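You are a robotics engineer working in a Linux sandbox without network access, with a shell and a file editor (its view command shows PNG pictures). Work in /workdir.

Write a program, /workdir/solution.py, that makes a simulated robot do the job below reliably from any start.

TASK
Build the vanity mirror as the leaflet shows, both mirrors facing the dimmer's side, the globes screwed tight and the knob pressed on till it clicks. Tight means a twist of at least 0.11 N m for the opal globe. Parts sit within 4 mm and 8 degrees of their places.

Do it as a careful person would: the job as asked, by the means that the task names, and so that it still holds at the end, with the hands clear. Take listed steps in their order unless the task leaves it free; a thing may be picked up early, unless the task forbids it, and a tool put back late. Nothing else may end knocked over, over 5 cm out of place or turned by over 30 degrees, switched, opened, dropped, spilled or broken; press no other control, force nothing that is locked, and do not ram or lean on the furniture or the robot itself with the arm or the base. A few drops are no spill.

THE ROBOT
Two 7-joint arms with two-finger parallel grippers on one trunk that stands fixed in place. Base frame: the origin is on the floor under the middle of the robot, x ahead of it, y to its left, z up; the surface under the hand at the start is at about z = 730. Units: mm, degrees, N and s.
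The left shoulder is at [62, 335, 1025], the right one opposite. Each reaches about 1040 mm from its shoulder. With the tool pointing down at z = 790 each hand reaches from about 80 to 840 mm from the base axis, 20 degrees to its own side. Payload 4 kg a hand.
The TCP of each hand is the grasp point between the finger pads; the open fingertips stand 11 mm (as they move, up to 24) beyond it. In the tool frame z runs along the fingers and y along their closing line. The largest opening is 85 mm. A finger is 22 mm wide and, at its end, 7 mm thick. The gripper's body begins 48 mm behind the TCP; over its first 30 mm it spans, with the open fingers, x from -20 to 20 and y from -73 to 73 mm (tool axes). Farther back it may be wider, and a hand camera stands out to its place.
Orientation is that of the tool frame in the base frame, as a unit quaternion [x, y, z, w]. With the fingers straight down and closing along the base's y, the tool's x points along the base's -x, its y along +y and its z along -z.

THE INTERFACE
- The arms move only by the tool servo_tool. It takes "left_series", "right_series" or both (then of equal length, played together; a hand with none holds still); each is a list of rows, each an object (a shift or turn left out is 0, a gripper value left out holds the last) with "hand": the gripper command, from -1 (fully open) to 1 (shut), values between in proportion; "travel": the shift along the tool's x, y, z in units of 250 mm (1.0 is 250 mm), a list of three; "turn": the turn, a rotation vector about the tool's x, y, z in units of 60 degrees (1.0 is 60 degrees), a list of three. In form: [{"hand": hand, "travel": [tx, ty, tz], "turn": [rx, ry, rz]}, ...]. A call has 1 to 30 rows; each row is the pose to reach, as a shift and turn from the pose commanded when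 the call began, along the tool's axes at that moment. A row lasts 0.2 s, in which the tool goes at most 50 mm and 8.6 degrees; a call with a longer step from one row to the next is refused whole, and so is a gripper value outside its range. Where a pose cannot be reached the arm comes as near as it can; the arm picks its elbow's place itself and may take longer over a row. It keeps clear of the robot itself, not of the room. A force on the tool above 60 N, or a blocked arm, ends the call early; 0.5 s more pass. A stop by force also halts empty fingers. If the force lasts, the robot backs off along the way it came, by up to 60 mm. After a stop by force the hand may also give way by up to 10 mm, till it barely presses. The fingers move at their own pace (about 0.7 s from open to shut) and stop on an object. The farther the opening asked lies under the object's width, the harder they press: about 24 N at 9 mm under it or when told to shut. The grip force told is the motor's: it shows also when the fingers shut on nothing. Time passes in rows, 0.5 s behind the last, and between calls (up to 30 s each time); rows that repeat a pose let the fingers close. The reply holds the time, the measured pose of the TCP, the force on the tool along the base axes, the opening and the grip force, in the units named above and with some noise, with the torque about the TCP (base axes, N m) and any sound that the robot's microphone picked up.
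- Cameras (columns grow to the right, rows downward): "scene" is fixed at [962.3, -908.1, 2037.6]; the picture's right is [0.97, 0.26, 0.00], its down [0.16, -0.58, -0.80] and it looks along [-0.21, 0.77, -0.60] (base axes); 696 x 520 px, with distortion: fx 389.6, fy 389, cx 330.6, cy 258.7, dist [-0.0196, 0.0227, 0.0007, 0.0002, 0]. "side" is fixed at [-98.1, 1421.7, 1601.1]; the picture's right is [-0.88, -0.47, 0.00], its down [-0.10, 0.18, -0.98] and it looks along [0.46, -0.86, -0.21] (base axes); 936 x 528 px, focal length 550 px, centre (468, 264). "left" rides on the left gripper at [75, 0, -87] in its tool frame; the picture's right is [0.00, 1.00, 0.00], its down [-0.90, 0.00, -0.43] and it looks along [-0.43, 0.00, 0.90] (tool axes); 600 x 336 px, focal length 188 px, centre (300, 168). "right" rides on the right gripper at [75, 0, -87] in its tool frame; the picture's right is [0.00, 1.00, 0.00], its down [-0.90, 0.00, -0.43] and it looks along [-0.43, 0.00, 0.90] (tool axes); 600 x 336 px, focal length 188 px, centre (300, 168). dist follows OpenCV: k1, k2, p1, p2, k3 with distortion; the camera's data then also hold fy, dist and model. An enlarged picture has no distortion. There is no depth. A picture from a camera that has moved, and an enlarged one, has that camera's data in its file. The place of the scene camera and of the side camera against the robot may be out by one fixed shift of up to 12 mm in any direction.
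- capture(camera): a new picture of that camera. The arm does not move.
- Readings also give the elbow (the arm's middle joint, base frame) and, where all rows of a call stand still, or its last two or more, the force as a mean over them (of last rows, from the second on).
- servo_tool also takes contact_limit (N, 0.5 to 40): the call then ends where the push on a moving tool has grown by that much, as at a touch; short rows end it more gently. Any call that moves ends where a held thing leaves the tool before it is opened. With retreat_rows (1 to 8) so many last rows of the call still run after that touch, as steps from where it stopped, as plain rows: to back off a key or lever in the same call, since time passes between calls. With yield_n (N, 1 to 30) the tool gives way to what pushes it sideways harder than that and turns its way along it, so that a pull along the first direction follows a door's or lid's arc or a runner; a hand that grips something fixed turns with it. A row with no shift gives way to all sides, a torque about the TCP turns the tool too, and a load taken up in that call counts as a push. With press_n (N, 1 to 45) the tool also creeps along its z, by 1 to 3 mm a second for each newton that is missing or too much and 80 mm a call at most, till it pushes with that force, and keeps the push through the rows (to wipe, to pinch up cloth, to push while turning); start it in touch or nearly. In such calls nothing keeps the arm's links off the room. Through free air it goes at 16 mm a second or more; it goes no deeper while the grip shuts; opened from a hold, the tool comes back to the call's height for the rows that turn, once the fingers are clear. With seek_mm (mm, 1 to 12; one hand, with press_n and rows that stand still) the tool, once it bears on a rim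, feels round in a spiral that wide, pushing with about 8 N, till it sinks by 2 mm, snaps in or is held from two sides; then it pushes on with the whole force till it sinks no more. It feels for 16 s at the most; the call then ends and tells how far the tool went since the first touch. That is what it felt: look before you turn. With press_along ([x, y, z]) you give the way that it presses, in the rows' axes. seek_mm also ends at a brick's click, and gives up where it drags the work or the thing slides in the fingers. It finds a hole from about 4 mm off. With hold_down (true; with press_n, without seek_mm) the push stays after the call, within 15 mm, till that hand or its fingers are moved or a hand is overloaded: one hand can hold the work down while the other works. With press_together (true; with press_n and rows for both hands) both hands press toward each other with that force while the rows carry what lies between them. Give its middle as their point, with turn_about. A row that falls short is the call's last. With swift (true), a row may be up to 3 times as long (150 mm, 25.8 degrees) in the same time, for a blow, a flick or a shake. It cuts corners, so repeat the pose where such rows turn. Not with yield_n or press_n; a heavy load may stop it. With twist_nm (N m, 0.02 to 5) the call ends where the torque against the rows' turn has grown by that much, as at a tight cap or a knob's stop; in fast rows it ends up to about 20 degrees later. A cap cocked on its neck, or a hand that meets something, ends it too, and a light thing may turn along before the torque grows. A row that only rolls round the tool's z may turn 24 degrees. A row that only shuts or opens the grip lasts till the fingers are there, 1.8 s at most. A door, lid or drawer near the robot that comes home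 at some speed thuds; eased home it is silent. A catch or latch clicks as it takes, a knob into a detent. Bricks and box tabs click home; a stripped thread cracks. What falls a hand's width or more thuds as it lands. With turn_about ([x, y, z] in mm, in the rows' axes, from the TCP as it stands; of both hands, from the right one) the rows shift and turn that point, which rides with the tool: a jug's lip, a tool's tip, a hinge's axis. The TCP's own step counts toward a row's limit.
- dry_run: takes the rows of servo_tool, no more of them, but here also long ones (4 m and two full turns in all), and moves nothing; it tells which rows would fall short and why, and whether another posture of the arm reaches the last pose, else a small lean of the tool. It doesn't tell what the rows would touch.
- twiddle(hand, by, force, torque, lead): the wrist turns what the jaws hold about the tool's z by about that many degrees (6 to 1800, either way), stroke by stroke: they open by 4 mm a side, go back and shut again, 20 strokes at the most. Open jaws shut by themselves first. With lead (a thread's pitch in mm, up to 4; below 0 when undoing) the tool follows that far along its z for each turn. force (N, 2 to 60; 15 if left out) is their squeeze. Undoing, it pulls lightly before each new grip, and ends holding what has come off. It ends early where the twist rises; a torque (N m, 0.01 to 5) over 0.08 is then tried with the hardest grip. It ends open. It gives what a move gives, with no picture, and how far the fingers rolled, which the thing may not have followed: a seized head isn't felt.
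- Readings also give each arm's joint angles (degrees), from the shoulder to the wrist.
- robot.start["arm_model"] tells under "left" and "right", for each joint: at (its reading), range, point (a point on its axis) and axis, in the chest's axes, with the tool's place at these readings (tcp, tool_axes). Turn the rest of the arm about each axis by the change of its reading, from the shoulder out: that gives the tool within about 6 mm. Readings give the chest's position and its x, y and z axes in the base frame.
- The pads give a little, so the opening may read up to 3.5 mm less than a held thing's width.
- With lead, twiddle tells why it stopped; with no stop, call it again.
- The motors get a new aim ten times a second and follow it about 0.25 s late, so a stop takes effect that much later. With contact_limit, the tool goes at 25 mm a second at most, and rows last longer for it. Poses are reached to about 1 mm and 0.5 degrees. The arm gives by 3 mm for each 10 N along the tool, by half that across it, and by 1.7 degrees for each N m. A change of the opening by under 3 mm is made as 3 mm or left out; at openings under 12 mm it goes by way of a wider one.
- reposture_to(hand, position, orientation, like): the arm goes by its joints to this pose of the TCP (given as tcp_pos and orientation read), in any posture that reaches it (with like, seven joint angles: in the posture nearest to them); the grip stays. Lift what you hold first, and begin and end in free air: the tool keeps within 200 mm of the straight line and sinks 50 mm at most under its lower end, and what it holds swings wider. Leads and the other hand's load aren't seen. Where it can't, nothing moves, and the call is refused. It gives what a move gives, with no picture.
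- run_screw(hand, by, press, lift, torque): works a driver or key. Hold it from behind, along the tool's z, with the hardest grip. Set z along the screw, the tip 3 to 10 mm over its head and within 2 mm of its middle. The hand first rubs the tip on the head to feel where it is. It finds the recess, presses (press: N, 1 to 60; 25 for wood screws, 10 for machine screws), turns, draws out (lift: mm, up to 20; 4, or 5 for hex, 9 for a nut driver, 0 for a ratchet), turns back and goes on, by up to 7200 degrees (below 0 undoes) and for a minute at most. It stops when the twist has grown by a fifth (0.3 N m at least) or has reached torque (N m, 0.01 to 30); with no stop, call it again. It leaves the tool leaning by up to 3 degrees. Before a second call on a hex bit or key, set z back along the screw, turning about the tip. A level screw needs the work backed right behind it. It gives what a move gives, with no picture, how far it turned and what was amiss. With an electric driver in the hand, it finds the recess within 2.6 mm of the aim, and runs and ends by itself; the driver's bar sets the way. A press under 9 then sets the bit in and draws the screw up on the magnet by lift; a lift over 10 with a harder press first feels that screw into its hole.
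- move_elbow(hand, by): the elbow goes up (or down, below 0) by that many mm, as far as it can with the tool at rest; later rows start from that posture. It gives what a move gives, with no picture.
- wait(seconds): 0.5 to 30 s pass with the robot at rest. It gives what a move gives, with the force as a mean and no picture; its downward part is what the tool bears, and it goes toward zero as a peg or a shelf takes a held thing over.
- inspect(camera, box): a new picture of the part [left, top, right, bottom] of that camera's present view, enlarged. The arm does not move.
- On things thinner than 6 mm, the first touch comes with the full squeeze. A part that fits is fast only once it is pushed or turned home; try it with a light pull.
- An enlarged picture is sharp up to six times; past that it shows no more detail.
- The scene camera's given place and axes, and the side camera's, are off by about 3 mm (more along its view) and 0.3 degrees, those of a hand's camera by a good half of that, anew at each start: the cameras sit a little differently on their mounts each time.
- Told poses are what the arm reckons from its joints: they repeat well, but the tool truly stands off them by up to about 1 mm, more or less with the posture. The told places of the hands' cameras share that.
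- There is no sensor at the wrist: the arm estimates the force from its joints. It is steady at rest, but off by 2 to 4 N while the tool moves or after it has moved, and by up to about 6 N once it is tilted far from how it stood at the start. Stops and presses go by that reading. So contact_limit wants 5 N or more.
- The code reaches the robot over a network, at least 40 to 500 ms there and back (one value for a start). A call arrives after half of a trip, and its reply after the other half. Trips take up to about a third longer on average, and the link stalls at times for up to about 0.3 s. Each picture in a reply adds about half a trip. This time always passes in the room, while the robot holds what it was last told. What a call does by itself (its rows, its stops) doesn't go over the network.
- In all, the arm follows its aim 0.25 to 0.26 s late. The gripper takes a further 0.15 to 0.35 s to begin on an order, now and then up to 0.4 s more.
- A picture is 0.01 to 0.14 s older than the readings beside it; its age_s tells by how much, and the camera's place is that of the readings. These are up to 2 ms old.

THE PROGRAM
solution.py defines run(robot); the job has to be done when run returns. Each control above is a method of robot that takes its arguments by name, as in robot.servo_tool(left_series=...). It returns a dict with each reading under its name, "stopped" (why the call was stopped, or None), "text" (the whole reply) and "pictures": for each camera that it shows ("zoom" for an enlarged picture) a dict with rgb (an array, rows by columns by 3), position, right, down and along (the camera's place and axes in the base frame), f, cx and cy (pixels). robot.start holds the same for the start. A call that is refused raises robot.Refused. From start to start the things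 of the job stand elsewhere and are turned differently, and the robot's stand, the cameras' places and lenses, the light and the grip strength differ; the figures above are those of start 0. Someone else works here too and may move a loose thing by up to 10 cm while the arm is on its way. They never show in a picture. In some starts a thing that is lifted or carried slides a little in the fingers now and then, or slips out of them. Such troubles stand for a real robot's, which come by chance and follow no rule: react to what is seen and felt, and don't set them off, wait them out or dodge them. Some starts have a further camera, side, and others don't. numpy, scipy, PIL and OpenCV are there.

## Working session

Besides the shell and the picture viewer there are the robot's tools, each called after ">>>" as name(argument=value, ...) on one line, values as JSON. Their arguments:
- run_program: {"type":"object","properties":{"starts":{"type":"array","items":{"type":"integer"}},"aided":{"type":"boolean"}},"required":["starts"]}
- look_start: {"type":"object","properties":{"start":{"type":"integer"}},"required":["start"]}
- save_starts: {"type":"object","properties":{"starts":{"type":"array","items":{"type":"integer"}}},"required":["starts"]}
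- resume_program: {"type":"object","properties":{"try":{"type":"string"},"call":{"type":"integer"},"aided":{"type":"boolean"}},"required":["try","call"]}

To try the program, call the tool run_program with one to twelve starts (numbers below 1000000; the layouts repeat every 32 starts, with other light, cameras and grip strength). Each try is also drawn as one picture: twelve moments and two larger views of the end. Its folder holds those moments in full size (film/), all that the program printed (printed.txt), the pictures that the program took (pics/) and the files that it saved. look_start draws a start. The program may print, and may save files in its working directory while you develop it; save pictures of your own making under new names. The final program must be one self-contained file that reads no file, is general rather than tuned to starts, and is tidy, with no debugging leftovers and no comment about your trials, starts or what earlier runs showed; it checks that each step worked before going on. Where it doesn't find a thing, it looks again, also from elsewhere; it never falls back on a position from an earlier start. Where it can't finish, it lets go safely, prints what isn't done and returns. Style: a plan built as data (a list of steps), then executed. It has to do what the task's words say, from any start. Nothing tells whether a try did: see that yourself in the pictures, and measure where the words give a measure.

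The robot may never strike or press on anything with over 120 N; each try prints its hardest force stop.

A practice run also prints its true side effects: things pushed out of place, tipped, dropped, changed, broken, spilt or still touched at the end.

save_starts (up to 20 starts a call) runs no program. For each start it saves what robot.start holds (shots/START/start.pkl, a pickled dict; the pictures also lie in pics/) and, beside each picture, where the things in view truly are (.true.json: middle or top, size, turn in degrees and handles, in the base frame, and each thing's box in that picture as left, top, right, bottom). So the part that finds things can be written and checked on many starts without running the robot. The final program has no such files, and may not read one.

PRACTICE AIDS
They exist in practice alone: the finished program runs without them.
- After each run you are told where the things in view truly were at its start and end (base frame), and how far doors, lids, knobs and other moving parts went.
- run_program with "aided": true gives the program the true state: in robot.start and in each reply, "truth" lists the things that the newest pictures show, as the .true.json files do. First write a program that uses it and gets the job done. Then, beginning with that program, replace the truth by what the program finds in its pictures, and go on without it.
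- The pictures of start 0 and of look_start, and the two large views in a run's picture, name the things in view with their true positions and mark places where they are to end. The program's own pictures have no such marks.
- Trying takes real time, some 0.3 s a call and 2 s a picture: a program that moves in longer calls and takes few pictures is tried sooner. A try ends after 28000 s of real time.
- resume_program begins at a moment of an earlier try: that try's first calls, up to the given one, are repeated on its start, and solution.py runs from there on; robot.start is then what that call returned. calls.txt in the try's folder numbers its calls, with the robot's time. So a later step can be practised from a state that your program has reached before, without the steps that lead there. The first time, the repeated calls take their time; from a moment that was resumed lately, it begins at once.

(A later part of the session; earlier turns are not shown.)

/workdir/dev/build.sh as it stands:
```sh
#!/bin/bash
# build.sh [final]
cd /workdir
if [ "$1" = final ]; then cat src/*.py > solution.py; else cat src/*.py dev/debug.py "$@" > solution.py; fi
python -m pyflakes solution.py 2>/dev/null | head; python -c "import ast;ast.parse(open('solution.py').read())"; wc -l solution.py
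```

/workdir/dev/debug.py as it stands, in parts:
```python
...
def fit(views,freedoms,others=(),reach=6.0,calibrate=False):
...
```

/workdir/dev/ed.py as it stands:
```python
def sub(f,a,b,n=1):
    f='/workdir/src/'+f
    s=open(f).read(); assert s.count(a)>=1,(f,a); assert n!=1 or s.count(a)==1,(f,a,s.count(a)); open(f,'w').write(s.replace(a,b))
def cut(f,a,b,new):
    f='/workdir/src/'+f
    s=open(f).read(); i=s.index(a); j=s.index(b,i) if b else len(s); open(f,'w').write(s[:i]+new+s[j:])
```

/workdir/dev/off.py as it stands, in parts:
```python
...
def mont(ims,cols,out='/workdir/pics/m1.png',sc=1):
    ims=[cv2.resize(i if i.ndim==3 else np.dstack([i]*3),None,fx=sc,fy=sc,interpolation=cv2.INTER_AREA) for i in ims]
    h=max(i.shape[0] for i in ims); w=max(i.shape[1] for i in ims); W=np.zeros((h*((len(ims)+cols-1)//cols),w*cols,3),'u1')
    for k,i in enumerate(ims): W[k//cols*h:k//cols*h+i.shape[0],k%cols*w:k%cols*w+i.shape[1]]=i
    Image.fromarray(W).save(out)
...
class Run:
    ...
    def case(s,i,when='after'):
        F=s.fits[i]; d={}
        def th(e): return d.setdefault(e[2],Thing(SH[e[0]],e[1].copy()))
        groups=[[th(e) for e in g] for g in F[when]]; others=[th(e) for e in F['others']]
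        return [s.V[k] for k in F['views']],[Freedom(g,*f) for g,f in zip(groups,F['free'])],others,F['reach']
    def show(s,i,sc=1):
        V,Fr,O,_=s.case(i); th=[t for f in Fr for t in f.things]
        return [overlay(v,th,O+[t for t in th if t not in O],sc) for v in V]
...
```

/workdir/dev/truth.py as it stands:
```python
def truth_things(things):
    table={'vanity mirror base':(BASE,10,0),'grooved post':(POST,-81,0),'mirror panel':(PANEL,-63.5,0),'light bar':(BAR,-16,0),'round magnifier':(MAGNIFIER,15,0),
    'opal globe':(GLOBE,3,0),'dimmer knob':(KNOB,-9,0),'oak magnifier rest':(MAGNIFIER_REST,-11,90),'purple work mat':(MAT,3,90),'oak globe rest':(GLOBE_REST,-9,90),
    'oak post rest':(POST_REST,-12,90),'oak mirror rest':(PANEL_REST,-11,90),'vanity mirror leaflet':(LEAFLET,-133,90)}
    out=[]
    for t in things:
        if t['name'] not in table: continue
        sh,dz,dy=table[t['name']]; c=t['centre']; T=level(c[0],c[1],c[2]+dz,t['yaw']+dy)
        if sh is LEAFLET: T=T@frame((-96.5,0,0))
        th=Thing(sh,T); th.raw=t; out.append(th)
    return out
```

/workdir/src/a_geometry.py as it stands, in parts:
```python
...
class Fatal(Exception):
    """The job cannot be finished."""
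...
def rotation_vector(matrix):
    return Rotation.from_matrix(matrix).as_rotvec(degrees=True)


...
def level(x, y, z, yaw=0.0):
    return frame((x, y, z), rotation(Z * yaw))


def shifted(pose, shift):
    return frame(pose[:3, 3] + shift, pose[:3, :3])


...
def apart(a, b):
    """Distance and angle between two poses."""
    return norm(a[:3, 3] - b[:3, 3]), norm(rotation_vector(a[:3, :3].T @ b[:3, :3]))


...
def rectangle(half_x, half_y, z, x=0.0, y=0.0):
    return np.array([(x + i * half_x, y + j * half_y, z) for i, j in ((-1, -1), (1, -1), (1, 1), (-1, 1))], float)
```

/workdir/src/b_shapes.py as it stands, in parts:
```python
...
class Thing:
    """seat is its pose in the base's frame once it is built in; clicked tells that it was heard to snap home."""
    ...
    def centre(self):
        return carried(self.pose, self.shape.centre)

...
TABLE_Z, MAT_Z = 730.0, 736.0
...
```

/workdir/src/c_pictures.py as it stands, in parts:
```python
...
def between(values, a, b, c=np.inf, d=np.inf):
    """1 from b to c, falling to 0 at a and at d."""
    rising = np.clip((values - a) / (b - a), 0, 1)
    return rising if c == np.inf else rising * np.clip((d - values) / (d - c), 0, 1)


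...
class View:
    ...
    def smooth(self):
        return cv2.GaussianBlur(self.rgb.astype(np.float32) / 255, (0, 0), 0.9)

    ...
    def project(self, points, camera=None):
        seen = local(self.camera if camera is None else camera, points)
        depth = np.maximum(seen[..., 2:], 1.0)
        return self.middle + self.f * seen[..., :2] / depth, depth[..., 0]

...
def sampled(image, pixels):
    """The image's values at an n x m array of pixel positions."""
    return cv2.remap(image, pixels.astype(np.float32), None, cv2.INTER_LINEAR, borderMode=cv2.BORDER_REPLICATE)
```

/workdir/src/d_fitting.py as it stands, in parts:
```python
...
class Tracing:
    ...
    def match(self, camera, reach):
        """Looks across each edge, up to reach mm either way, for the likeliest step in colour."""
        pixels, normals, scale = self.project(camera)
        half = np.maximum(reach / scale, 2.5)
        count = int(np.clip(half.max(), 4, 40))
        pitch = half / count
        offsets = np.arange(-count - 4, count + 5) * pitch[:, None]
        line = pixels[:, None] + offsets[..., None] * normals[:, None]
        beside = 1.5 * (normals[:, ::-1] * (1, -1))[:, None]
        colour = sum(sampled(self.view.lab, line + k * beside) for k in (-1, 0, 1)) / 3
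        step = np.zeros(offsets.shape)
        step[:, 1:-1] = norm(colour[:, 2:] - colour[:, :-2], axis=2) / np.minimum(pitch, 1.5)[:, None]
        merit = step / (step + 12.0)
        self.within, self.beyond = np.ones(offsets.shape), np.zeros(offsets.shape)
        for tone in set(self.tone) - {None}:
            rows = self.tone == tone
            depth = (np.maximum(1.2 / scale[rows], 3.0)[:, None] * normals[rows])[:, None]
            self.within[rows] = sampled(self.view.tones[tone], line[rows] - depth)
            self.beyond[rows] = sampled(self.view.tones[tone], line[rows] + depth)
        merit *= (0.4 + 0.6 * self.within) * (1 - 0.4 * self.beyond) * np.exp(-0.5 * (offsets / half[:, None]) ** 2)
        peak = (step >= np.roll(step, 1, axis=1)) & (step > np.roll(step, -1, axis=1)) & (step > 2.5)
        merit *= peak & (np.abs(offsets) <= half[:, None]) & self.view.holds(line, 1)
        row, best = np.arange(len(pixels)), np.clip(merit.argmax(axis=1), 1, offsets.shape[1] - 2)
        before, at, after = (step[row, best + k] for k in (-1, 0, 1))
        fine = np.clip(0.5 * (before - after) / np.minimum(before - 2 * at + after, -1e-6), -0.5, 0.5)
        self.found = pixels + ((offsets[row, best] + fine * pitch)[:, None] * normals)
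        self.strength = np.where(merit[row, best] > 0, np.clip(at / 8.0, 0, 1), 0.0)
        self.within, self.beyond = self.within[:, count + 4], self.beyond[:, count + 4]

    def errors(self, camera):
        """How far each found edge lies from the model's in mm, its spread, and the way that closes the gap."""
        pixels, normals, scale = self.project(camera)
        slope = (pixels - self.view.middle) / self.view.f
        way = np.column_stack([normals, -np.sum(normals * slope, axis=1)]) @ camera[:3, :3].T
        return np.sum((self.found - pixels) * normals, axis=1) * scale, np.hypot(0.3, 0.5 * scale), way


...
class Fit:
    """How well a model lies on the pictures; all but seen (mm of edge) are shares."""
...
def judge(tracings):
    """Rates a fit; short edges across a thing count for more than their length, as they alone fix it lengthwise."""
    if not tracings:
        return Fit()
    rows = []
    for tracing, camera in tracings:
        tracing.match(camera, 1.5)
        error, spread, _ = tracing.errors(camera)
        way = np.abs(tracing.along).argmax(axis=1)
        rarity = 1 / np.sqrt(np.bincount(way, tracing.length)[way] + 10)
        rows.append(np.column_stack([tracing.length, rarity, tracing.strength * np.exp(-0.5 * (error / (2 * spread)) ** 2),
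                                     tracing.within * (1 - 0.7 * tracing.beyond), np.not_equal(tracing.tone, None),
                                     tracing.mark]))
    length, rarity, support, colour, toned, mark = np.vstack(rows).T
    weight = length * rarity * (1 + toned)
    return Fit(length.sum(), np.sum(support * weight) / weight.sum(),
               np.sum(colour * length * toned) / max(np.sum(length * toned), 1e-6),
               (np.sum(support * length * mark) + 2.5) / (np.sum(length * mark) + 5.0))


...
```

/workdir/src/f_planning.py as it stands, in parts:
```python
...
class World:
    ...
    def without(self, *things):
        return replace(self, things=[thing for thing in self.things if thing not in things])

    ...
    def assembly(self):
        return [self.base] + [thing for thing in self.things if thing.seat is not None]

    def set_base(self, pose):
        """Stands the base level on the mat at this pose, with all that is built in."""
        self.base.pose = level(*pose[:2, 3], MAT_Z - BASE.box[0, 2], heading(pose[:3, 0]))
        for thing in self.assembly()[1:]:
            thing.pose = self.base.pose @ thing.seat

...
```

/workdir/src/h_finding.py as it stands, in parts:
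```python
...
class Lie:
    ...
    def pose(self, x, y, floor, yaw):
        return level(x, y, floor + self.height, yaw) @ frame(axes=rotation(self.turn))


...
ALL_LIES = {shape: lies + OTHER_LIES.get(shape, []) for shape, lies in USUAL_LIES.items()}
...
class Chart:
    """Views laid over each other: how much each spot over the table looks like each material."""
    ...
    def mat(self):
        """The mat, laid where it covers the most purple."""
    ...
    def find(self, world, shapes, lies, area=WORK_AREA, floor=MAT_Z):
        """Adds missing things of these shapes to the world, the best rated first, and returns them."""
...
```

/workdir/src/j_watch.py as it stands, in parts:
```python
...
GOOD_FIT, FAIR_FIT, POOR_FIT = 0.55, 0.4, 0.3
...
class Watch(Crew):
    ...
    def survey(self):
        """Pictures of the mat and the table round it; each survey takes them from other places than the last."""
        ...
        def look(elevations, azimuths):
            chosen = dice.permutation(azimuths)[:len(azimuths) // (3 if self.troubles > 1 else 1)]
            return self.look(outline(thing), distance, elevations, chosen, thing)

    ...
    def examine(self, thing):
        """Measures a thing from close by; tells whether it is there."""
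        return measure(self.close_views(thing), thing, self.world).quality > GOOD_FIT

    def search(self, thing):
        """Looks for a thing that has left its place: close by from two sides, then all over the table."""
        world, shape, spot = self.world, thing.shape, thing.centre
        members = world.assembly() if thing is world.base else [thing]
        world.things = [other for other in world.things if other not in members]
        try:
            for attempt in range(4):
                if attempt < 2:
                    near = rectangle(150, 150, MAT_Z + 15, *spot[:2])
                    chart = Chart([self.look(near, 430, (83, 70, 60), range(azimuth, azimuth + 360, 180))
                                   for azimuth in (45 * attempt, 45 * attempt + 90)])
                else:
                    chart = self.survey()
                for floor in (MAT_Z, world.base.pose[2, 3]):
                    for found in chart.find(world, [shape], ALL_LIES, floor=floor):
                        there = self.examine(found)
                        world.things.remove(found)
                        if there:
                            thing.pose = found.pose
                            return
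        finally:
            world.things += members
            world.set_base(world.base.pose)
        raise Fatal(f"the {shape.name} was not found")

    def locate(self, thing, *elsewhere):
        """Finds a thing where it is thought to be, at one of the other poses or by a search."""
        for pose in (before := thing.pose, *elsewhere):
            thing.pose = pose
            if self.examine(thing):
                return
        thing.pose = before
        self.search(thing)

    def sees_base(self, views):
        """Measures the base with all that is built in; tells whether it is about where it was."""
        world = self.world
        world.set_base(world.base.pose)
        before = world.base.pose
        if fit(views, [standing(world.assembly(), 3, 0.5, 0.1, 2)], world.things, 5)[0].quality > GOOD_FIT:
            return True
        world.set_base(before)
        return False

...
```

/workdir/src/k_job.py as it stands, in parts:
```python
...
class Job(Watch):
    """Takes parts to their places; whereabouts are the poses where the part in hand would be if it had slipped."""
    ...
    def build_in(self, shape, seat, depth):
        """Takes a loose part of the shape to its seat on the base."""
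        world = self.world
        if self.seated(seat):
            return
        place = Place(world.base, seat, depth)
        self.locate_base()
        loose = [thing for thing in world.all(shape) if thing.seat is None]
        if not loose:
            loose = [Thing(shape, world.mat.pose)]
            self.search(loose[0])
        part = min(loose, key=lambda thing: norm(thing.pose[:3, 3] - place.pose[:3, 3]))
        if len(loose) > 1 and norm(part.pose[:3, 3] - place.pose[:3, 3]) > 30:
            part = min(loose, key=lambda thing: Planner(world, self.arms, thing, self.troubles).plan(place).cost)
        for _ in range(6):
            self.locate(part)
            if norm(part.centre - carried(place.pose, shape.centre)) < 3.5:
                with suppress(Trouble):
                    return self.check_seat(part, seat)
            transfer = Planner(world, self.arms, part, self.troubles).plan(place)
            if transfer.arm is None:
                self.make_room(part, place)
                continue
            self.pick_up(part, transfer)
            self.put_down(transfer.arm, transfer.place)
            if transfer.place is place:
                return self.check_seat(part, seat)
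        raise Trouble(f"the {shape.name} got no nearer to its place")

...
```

View /workdir/runs/032_start99/film.png

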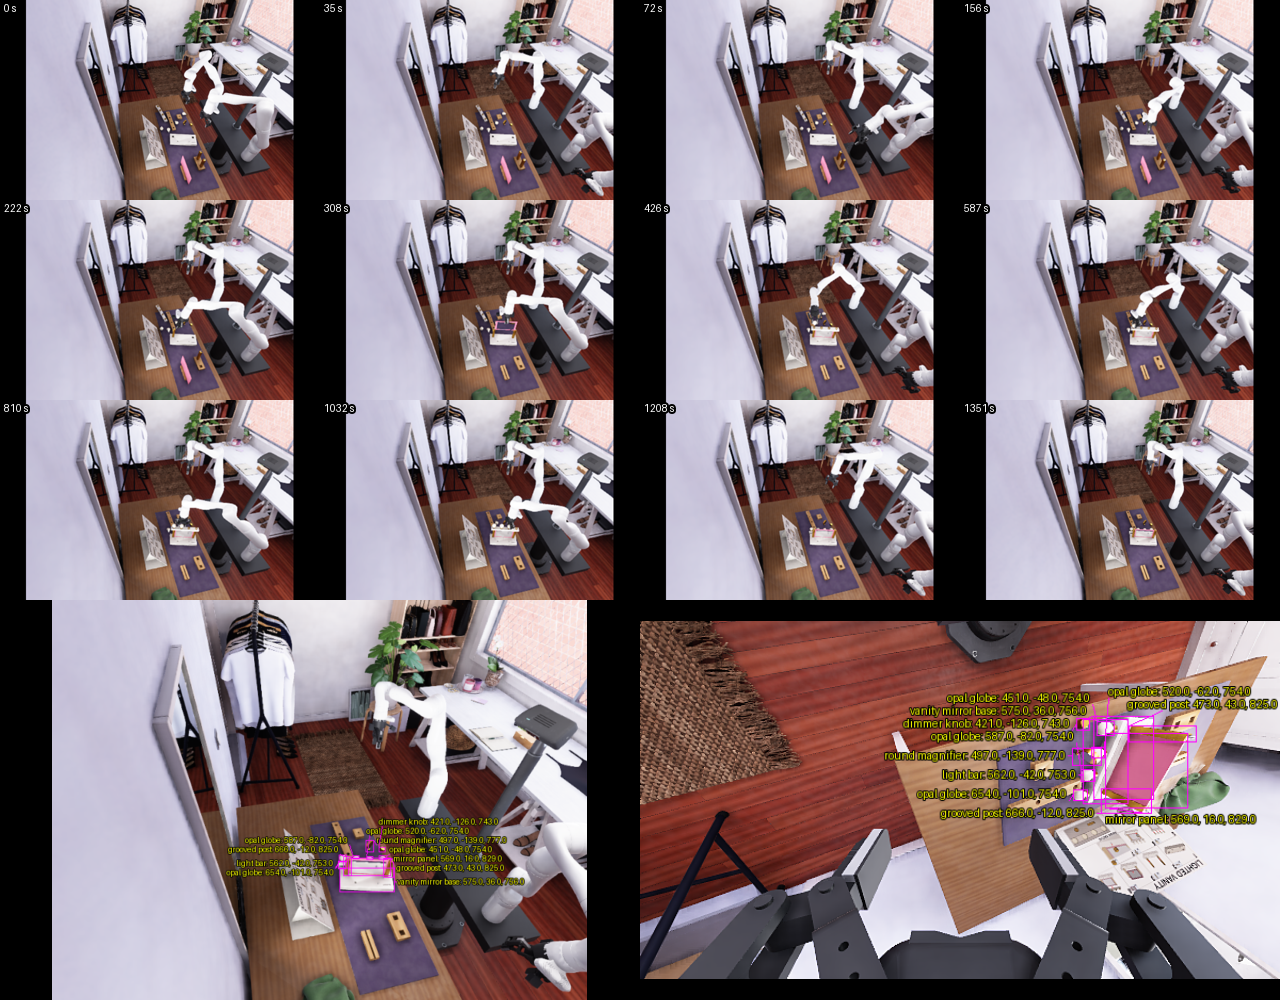

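```bash
cd /workdir; export PYTHONPATH=$PYTHONPATH:/workdir/dev; n=$(grep -n "^[0-9]* calibrate" runs/032_start99/debug.txt | head -1 | cut -d: -f1); sed -n "$n,+7p" runs/032_start99/debug.txt | cut -c1-150; python - <<'E'
from off import *
R=Run('032_start99')
for k,m in R.fits[-1]['mounts'].items(): print(k,np.round(m[:3,3],2),np.round(rotation_vector(m[:3,:3]),2))
mont(R.show(1573)+R.show(1575)+R.show(1567)[:1],2,sc=1)
import glob
for d in sorted(glob.glob('runs/032_start*')):
    import re
    q=[float(m) for m in re.findall(r'base s\d+ e[0-9.]+ m[0-9.]+ q([0-9.]+)',''.join(l for l in open(d+'/debug.txt') if 'fit#' in l))]
    print(d,len(q),np.round(np.percentile(q,[0,10,50,90]),2))
E
```

```text
86 calibrate (call 50)
161     best#295+2 v18+8 base s8767 e0.80 m0.57 q0.78 574.8,37.1,766.1 y164.4 t0.0 mv 1.1/0.0 T -0.2,1.1,0.6 y164 t0
161     fit#297 v18+23 base s18423 e0.80 m0.54 q0.77 575.2,37.3,765.9 y164.5 t0.0 mv 0.4/0.1 T 0.2,1.3,0.4 y164 t0
161     fit#297 v18+23 globe rest s8753 e0.91 m0.81 q0.79 624.2,-225.3,736.0 y-0.0 t0.0 mv 0.8/0.1 T 0.2,1.7,0.0 y-90 t0
161     fit#297 v18+23 magnifier rest s2319 e0.89 m0.72 q0.72 514.5,-255.2,736.3 y0.0 t0.0 mv 0.4/0.0 
161     fit#297 v18+23 post rest s3461 e0.90 m0.50 q0.79 513.9,293.8,737.3 y0.1 t0.0 mv 1.6/0.2 T -0.1,0.8,1.8 y-90 t0
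161     fit#298 v3+15 mat s12160 e0.95 m0.50 q0.87 599.7,63.9,734.0 y0.1 t0.0 mv 2.1/0.1 T 0.7,0.9,-2.0 y-90 t0
161     fit#299 v3+15 mirror panel s5808 e0.86 m0.88 q0.84 669.5,343.7,739.6 y-89.9 t0.2 mv 1.1/0.2 T 0.3,0.5,-0.9 y-90 t0
left [-0.58 -0.6   0.53] [ 0.05 -0.05 -0.21]
right [1.27 0.82 0.82] [ 0.09 -0.08 -0.14]
runs/032_start104 76 [0.65 0.68 0.73 0.82]
runs/032_start105 88 [0.59 0.61 0.7  0.79]
runs/032_start106 79 [0.62 0.69 0.73 0.85]
runs/032_start108 76 [0.63 0.67 0.72 0.84]
runs/032_start69 76 [0.63 0.66 0.74 0.82]
runs/032_start70 76 [0.63 0.67 0.71 0.84]
runs/032_start96 76 [0.65 0.69 0.74 0.84]
runs/032_start99 63 [0.48 0.52 0.61 0.77]
```

View /workdir/pics/m1.png

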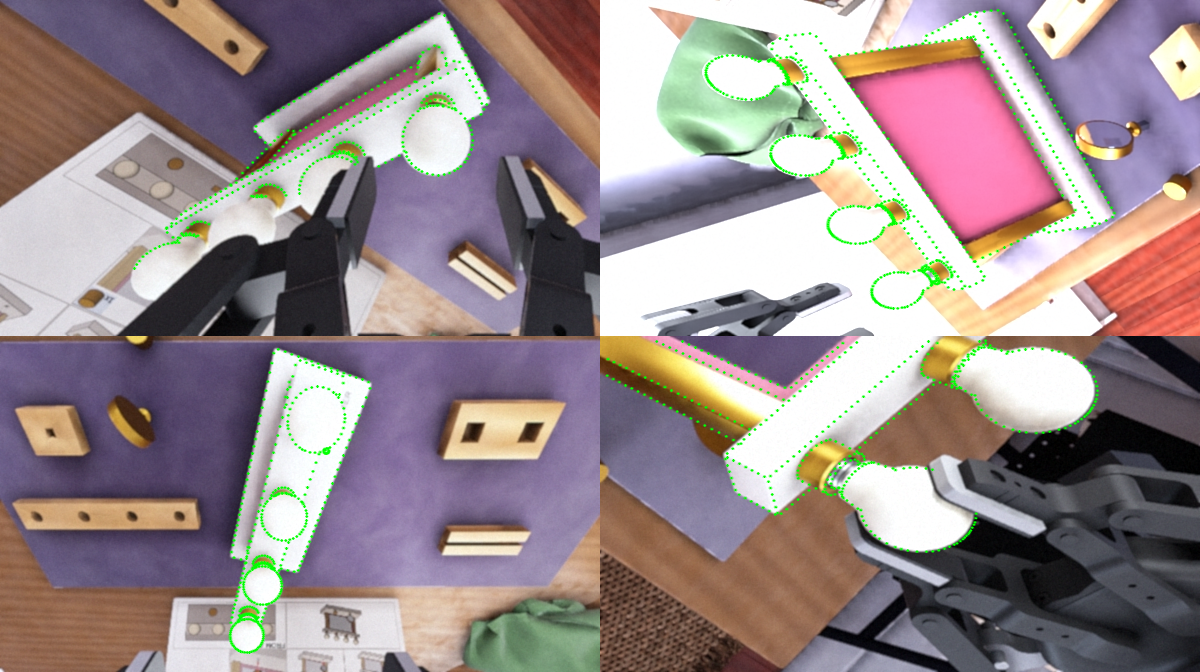

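```bash
cd /workdir; export PYTHONPATH=$PYTHONPATH:/workdir/dev; sed -n '1,22p;62,75p;105,108p' src/c_pictures.py; cat > dev/glare.py <<'E'
import off
from off import *
def judge2(tracings):
    out=[]
    rows=[]
    for tracing,camera in tracings:
        tracing.match(camera,1.5); error,spread,_=tracing.errors(camera); px,n,sc=tracing.project(camera)
        v=tracing.view
        if not hasattr(v,'low'): v.low=cv2.GaussianBlur(v.rgb.astype(np.float32),(0,0),1).min(axis=2)
        lo=np.min([sampled(v.low,(px+k*n)[:,None])[:,0] for k in(-3,0,3)],axis=0)
        way=np.abs(tracing.along).argmax(axis=1); rarity=1/np.sqrt(np.bincount(way,tracing.length)[way]+10)
        rows.append(np.column_stack([tracing.length,rarity,tracing.strength*np.exp(-.5*(error/(2*spread))**2),tracing.within*(1-.7*tracing.beyond),np.not_equal(tracing.tone,None),tracing.mark,lo,tracing.strength]))
    if not rows: RES.append([0]*4); return Fit()
    length,rarity,support,colour,toned,mark,lo,st=np.vstack(rows).T
    for a,b,k in((300,400,0),(215,240,.75),(190,225,.75),(215,240,.9)):
        g=np.clip((lo-a)/(b-a),0,1)
        w=length*rarity*(1+toned)*(1-k*g*(1-st))
        out.append(Fit(length.sum(),np.sum(support*w)/w.sum(),np.sum(colour*length*toned)/max(np.sum(length*toned),1e-6)).quality)
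    RES.append(out); return Fit()
RES=[]; off.judge=judge2
rng=np.random.default_rng(0)
for pat in sys.argv[1:]:
    R=Run(pat); A={k:[] for k in('base','base wrong','globe','globe wrong')}
    for i,F in enumerate(R.fits):
        sp=tuple(F['free'][0][0])
        if sp==(3,3,.5,.1,.1,2) and len(F['before'][0])>4:
            V,Fr,O,r=R.case(i,'before'); RES.clear(); fit(V,Fr,O,r); A['base'].append(RES[0])
            for d in ((12,0,0),(0,12,0),(35,0,0),(70,0,0)):
                V,Fr,O,r=R.case(i,'before'); b=Fr[0].things[0].pose; s=b[:3,:3]@d*rng.choice([-1,1])
                for t in Fr[0].things: t.pose=shifted(t.pose,s)
                RES.clear(); fit(V,Fr,O,r)
                if apart(b,Fr[0].things[0].pose)[0]>5: A['base wrong'].append(RES[0])
        if len(F['free'])==2 and sp==(2,2,2,1,1,.3) and F['before'][0][0][0]=='globe':
            V,Fr,O,r=R.case(i,'before'); RES.clear(); fit(V,Fr,O,r); A['globe'].append(RES[0])
            for d in ((35,0,0),(0,0,12),(0,14,0)):
                V,Fr,O,r=R.case(i,'before'); g=Fr[0].things[0]; g.pose=shifted(g.pose,Fr[1].things[0].pose[:3,:3]@d); RES.clear(); fit(V,Fr,O,r); A['globe wrong'].append(RES[0])
    print(pat,*[f'| {k} '+' '.join('%.2f'%x for x in (np.max if 'wrong' in k else np.min)(A[k],axis=0)) for k in A],flush=True)
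E
python dev/glare.py 032_start99 032_start105 030_start68 > /tmp/a.txt 2>&1 & python dev/glare.py 032_start69 032_start108 030_start78 030_start66 > /tmp/b.txt 2>&1; wait; cat /tmp/a.txt /tmp/b.txt
```

```text
# ---------------------------------------------------------------- pictures

def between(values, a, b, c=np.inf, d=np.inf):
    """1 from b to c, falling to 0 at a and at d."""
    rising = np.clip((values - a) / (b - a), 0, 1)
    return rising if c == np.inf else rising * np.clip((d - values) / (d - c), 0, 1)


def tones_of(rgb):
    """How much each pixel looks like each material."""
    hue, saturation, value = cv2.split(cv2.cvtColor(rgb, cv2.COLOR_RGB2HSV))
    warm = wrap(hue)
    gilt = saturation + 0.2 * between(warm, 30, 43) + 0.3 * between(warm, 42, 52)
    glare = 0.5 * between(rgb.min(axis=2), 0.88, 0.96)
    return {"white": between(saturation, 0.20, 0.12) * between(value, 0.45, 0.62),
            "brass": np.maximum(between(warm, 10, 18, 62, 72) * between(gilt, 0.58, 0.70) * between(value, 0.1, 0.2), glare),
            "oak": between(warm, 18, 25, 50, 60) * between(saturation, 0.10, 0.18, 0.58, 0.68) * between(value, 0.3, 0.5),
            "pink": np.maximum(between(warm, -62, -48, -8, 2) * between(saturation, 0.08, 0.16)
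                               * between(value + saturation, 0.7, 0.9), glare),
            "purple": between(hue, 235, 250, 302, 315) * between(saturation, 0.10, 0.17) * between(value, 0.95, 0.85)}


    @property
    def smooth(self):
        return cv2.GaussianBlur(self.rgb.astype(np.float32) / 255, (0, 0), 0.9)

    @cached_property
    def lab(self):
        return cv2.cvtColor(self.smooth, cv2.COLOR_RGB2Lab)

    @cached_property
    def tones(self):
        return {name: tone.astype(np.float32) for name, tone in tones_of(self.smooth).items()}

    @cached_property
def sampled(image, pixels):
    """The image's values at an n x m array of pixel positions."""
    return cv2.remap(image, pixels.astype(np.float32), None, cv2.INTER_LINEAR, borderMode=cv2.BORDER_REPLICATE)

032_start99 | base 0.51 0.59 0.60 0.61 | base wrong 0.52 0.59 0.60 0.60 | globe 0.42 0.49 0.53 0.50 | globe wrong 0.37 0.41 0.46 0.42
032_start105 | base 0.62 0.69 0.70 0.70 | base wrong 0.63 0.66 0.67 0.67 | globe 0.33 0.51 0.52 0.59 | globe wrong 0.27 0.32 0.33 0.38
030_start68 | base 0.68 0.69 0.69 0.69 | base wrong 0.65 0.69 0.71 0.70 | globe 0.59 0.59 0.60 0.59 | globe wrong 0.30 0.30 0.33 0.30
032_start69 | base 0.68 0.68 0.69 0.68 | base wrong 0.56 0.60 0.62 0.60 | globe 0.52 0.54 0.56 0.54 | globe wrong 0.61 0.61 0.62 0.61
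032_start108 | base 0.66 0.67 0.67 0.67 | base wrong 0.60 0.62 0.64 0.63 | globe 0.57 0.62 0.64 0.63 | globe wrong 0.33 0.37 0.40 0.38
030_start78 | base 0.75 0.76 0.77 0.76 | base wrong 0.57 0.60 0.62 0.61 | globe 0.64 0.70 0.70 0.70 | globe wrong 0.44 0.48 0.54 0.49
030_start66 | base 0.70 0.71 0.71 0.71 | base wrong 0.57 0.60 0.61 0.61 | globe 0.58 0.59 0.60 0.60 | globe wrong 0.56 0.56 0.57 0.56
```

```bash
cd /workdir; sed -n '/^class Chart/,$p' src/h_finding.py; sed -n '/^class World/,/^class Room/p' src/f_planning.py
```

```text
class Chart:
    """Views laid over each other: how much each spot over the table looks like each material."""

    LOW, PITCH, SIZE = np.array([-40.0, -800.0, 733.0]), np.array([3.0, 3.0, 6.0]), (390, 560, 30)

    def __init__(self, views):
        self.views = views
        names = list(views[0].tones)
        self.tones = {name: np.zeros((self.SIZE[2], *self.SIZE[:2]), np.uint8) for name in names + ["unseen"]}
        sources = [self.weighted(view) for view in views]
        for k in range(self.SIZE[2]):
            sums = np.zeros((*self.SIZE[:2], len(names) + 1), np.float32)
            for eye, lens, layers in sources:
                corner = self.LOW + k * self.PITCH * Z - eye
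                if corner[2] < -60:
                    sums += cv2.warpPerspective(layers, lens @ np.column_stack([self.PITCH * Y, self.PITCH * X, corner]),
                                                self.SIZE[1::-1], flags=cv2.INTER_LINEAR | cv2.WARP_INVERSE_MAP)
            scale = 255 / (sums[..., -1] + 1e-4)
            for index, name in enumerate(names):
                self.tones[name][k] = np.clip(scale * sums[..., index] + 0.5, 0, 255)
            self.tones["unseen"][k] = scale * 1e-4

    @staticmethod
    def weighted(view):
        """A view's eye and lens, and its tones weighted by how steeply it looks down; the weight is the last layer."""
        camera = view.camera
        lens = np.array([(view.f, 0, view.middle[0]), (0, view.f, view.middle[1]), (0, 0, 1)]) @ camera[:3, :3].T
        rows, columns = np.indices(view.rgb.shape[:2])
        steep = -unit(np.dstack([columns, rows, np.ones(rows.shape)]) @ inv(lens).T)[..., 2]
        weight = np.maximum(steep, 0) ** 8 * ~view.cover(view.screens, 3)
        layers = np.dstack([tone * weight for tone in view.tones.values()] + [weight]).astype(np.float32)
        return camera[:3, 3], lens, cv2.GaussianBlur(layers, (0, 0), 0.8 * view.f / norm(camera[2, 3] - MAT_Z))

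    def mat(self):
        """The mat, laid where it covers the most purple."""
        purple, size = self.tones["purple"][0] / np.float32(255), np.ptp(MAT.box, axis=0)[:2] / self.PITCH[:2]
        places = []
        for yaw in range(-90, 90, 2):
            turn = cv2.getRotationMatrix2D(np.array(purple.shape[::-1]) / 2, yaw, 1.0)
            turn[:, 2] += 100
            share = cv2.blur(cv2.warpAffine(purple, turn, np.array(purple.shape[::-1]) + 200), size[::-1].astype(int))
            _, most, _, spot = cv2.minMaxLoc(share)
            places.append((most, -yaw, *(cv2.invertAffineTransform(turn) @ (*spot, 1))[::-1]))
        most, yaw, *spot = max(places)
        if most < 0.25:
            raise Trouble("the mat was not found")
        return Thing(MAT, level(*(self.LOW[:2] + self.PITCH[:2] * spot), MAT_Z, yaw))

    @staticmethod
    def probes(shape, lie):
        """Points just inside the thing, by material, and upright pairs of points just outside it."""
        pose = lie.pose(0, 0, 0, 0)
        solids = [solid for solid in shape.solids if solid.tone]
        footprint = carried(pose, np.vstack([solid.corners for solid in solids]))[:, :2].astype(np.float32)
        margin = np.clip(0.17 * min(cv2.minAreaRect(footprint)[1]), 3.5, 9.0)
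        inner = []
        for solid in solids:
            ends = solid.ends[solid.sharp] if solid.sharp.sum() > 5 else solid.ends
            lengths = np.cumsum(norm(ends[:, 1] - ends[:, 0], axis=1))
            marks = np.interp(np.linspace(0, lengths[-1], 60 if solid is solids[0] else 10, endpoint=False),
                              [0, *lengths], np.arange(len(ends) + 1))
            edge, share = marks.astype(int), (marks % 1)[:, None]
            offsets = ends[edge, 0] * (1 - share) + ends[edge, 1] * share - solid.centre
            half = np.abs(solid.corners - solid.centre).max(axis=0)
            points = carried(pose, solid.centre + offsets * np.maximum(1 - min(margin, 5) / half, 0))
            inner += [(solid.tone, point) for point in points if point[2] < 170]
        outline = cv2.convexHull((footprint[:, None] + ring(margin + 1, 0, count=12)[:, :2]).reshape(-1, 2).astype(np.float32))[:, 0]
        outline = np.vstack([outline, outline[:1]])
        lengths = np.cumsum([0, *norm(np.diff(outline, axis=0), axis=1)])
        marks = np.linspace(0, lengths[-1], 24, endpoint=False)
        heights = carried(pose, solids[0].corners)[:, 2]
        outer = [[(np.interp(mark, lengths, outline[:, 0]), np.interp(mark, lengths, outline[:, 1]), z)
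                  for z in (heights.min(), min(heights.max(), 170))] for mark in marks]
        return inner, np.array(outer), margin, norm(footprint, axis=1).max()

    def guesses(self, shape, lie, floor, area):
        """The likeliest places for a thing in an area (low and high corner), with their scores."""
        inner, outer, margin, radius = self.probes(LEAFLET_FOOT if shape is LEAFLET else shape, lie)
        stride = int(max(1, margin // 3))
        border = int((radius + margin) / self.PITCH[0]) + 3
        low, high = np.clip((np.array(area) - self.LOW[:2]) / self.PITCH[:2], border, np.array(self.SIZE[:2]) - border).astype(int)
        if np.any(high <= low):
            return []

        def seen(tone, point):
            i, j, k = np.round((point + Z * (floor - self.LOW[2])) / self.PITCH).astype(int)
            plane = self.tones[tone][min(max(k, 0), self.SIZE[2] - 1)]
            return plane[low[0] + i:high[0] + i:stride, low[1] + j:high[1] + j:stride] * np.float32(1 / 255)

        yaws = np.linspace(0, lie.period, int(lie.period / np.degrees(margin / radius)) + 1, endpoint=False)
        scores, tone = [], shape.solids[0].tone
        for turn in (rotation(Z * yaw) for yaw in yaws):
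            scores.append(sum(seen(name, turn @ point) for name, point in inner) / len(inner)
                          - sum(np.minimum(seen(tone, turn @ a), seen(tone, turn @ b)) + seen("unseen", turn @ a)
                                for a, b in outer) / len(outer))
        best, score = np.argmax(scores, axis=0), np.max(scores, axis=0)
        peaks = np.argwhere((score > 0.2) & (score >= cv2.dilate(score, np.ones((7, 7)))))
        return [(score[i, j], lie.pose(*(self.LOW[:2] + (low + np.array([i, j]) * stride) * self.PITCH[:2]), floor, yaws[best[i, j]]))
                for i, j in peaks]

    def candidates(self, world, shape, lies, area, floor):
        """The best guesses that are still free, each fitted to the edges in the pictures and rated."""
        guesses = [(score, pose) for lie in lies for score, pose in self.guesses(shape, lie, floor, area)
                   if not world.all(lie.rest) or world.has_under(lie.rest, pose[:3, 3])]
        guesses.sort(key=lambda guess: -guess[0])
        free = ((score, Thing(shape, pose)) for score, pose in guesses if not world.takes_up(Thing(shape, pose)))
        count, turns = SECOND_GUESSES.get(shape, (8, LOOKALIKES.get(shape, (0,))))
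        for score, thing in itertools.islice(free, count):
            views = [view for view in self.views if view.holds(view.project(thing.centre * (1, 1, 0) + MAT_Z * Z)[0], -30)]
            views = sorted(views, key=lambda view: angle(view.camera[:3, 3] - thing.centre, Z))[:3]
            centre = thing.centre
            result = best_fit(views, thing, [motion(np.array([0, 0, 0, 0, 0, turn]), np.eye(3), centre) @ thing.pose for turn in turns],
                              lambda: standing([thing], 6, 2.5, 2.0 if shape in HANDLING else LEVEL), world.things, 7)
            yield result.merit + 0.3 * score - 0.03 * max(abs(thing.centre[2] - centre[2] + 3) - 6, 0), thing

    def find(self, world, shapes, lies, area=WORK_AREA, floor=MAT_Z):
        """Adds missing things of these shapes to the world, the best rated first, and returns them."""
        rated = [entry for shape in shapes if world.missing(shape) for entry in self.candidates(world, shape, lies[shape], area, floor)]
        found = []
        for rating, thing in sorted(rated, key=lambda entry: -entry[0]):
            thing.rating = rating #DEV
            if rating > (0.6 if thing.shape is LEAFLET else 0.8) and world.missing(thing.shape) and not world.takes_up(thing):
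                world.things.append(thing)
                found.append(thing)
        return found
class World:
    things: list = field(default_factory=list)
    mat: Thing = None
    base: Thing = None

    def without(self, *things):
        return replace(self, things=[thing for thing in self.things if thing not in things])

    def all(self, shape):
        return [thing for thing in self.things if thing.shape is shape]

    def missing(self, shape):
        return STOCK[shape] - len(self.all(shape))

    def has_under(self, shape, point):
        return any(thing.is_under(point) for thing in self.all(shape))

    def floor(self, points):
        """The height of the mat or the table under the points."""
        if self.mat is None:
            return np.full(np.shape(points)[:-1], MAT_Z)
        return np.where(self.mat.is_under(points), MAT_Z, TABLE_Z)

    def assembly(self):
        return [self.base] + [thing for thing in self.things if thing.seat is not None]

    def set_base(self, pose):
        """Stands the base level on the mat at this pose, with all that is built in."""
        self.base.pose = level(*pose[:2, 3], MAT_Z - BASE.box[0, 2], heading(pose[:3, 0]))
        for thing in self.assembly()[1:]:
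            thing.pose = self.base.pose @ thing.seat

    def takes_up(self, thing):
        """Whether something known stands where the main piece of this thing is."""
        solid = thing.shape.solids[0]
        points = carried(thing.pose, (solid.centre + np.vstack([solid.corners, solid.centre])) / 2)
        return any(np.mean((local(other.pose, points) @ piece.planes[:, :3].T + piece.planes[:, 3]).max(axis=1) < 0) > 0.1
                   for other in self.things for piece in other.shape.solids
                   if norm(other.centre - thing.centre) < other.shape.radius + thing.shape.radius)


class Room:
```

```bash
cd /workdir; export PYTHONPATH=$PYTHONPATH:/workdir/dev; python - <<'E'
from ed import *
sub('c_pictures.py','''    @cached_property
    def tones(self):''','''    @cached_property
    def glare(self):
        """How far each pixel is burnt out to white."""
        return between(self.smooth.min(axis=2), 0.84, 0.94)

    @cached_property
    def tones(self):''')
sub('d_fitting.py','''    """Rates a fit; short edges across a thing count for more than their length, as they alone fix it lengthwise."""''',
'''    """Rates a fit by the share of its edges that the pictures bear out.

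    Short edges across a thing count for more than their length, as they alone fix it lengthwise. An edge that is
    missing where the picture is burnt out counts for little.
    """''')
sub('d_fitting.py','''        rarity = 1 / np.sqrt(np.bincount(way, tracing.length)[way] + 10)
        rows.append(np.column_stack([tracing.length, rarity, tracing.strength''','''        worth = (1 - 0.75 * tracing.glare * (1 - tracing.strength)) / np.sqrt(np.bincount(way, tracing.length)[way] + 10)
        rows.append(np.column_stack([tracing.length, worth, tracing.strength''')
sub('d_fitting.py','''    length, rarity, support, colour, toned, mark = np.vstack(rows).T
    weight = length * rarity * (1 + toned)''','''    length, worth, support, colour, toned, mark = np.vstack(rows).T
    weight = length * worth * (1 + toned)''')
sub('d_fitting.py','''        self.within, self.beyond = self.within[:, count + 4], self.beyond[:, count + 4]
''','''        self.within, self.beyond = self.within[:, count + 4], self.beyond[:, count + 4]
        self.glare = sampled(self.view.glare, pixels[:, None] + np.array([[-3], [0], [3]]) * normals[:, None]).min(axis=1)
''')
cut('j_watch.py','    def search(self, thing):','    def locate(self, thing','''    def search(self, thing):
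        """Looks for a thing that has left its place: close by from two sides, then all over the table."""
        world, before, near = self.world, thing.pose, rectangle(150, 150, MAT_Z + 15, *thing.centre[:2])
        members = world.assembly() if thing is world.base else [thing]
        for attempt in range(4):
            chart = self.survey() if attempt > 1 else Chart([self.look(near, 430, (83, 70, 60), (azimuth, azimuth + 180))
                                                             for azimuth in (45 * attempt, 45 * attempt + 90)])
            for floor in (MAT_Z, world.base.pose[2, 3]):
                for found in chart.find(world.without(*members), [thing.shape], ALL_LIES, floor=floor):
                    thing.pose = found.pose
                    if self.sees_base(chart.views) if thing is world.base else self.examine(thing):
                        return
                    thing.pose = before
                    world.set_base(world.base.pose)
        raise Fatal(f"the {thing.shape.name} was not found")

''')
sub('j_watch.py','world.things, 5)[0].quality > GOOD_FIT:\n            return True','world.things, 5)[0].quality > FAIR_FIT:\n            return True')
sub('k_job.py','''            loose = [Thing(shape, world.mat.pose)]
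            self.search(loose[0])''','''            loose = [Thing(shape, level(*world.mat.centre[:2], 0))]
            world.things += loose
            self.search(loose[0])''')
E
grep -n "def level" -A3 src/a_geometry.py; grep -n "search(" src/*.py | cut -c1-120
```

```text
73:def level(x, y, z, yaw=0.0):
74-    return frame((x, y, z), rotation(Z * yaw))
75-
76-
src/j_watch.py:162:            self.search(base)
src/j_watch.py:191:    def search(self, thing):
src/j_watch.py:214:        self.search(thing)
src/j_watch.py:230:            self.search(self.world.base)
src/k_job.py:193:            self.search(loose[0])
```

```bash
cd /workdir; cat > dev/x_search.py <<'E'
_st0=Job.screw_tight; _N=[0]
def _st(self,seat):
    _st0(self,seat); _N[0]+=1
    if _N[0]==3:
        w=self.world; b=w.base.pose; self.search(w.base); print('forced search moved base by',np.round(apart(b,w.base.pose),1))
Job.screw_tight=_st
E
dev/build.sh dev/x_search.py; rm -rf runs/00[3-9]_start*/pics runs/01[1-9]_start*/pics runs/02*_start*/pics; du -sh runs
```

```text
2194 solution.py
8.1G	runs
```

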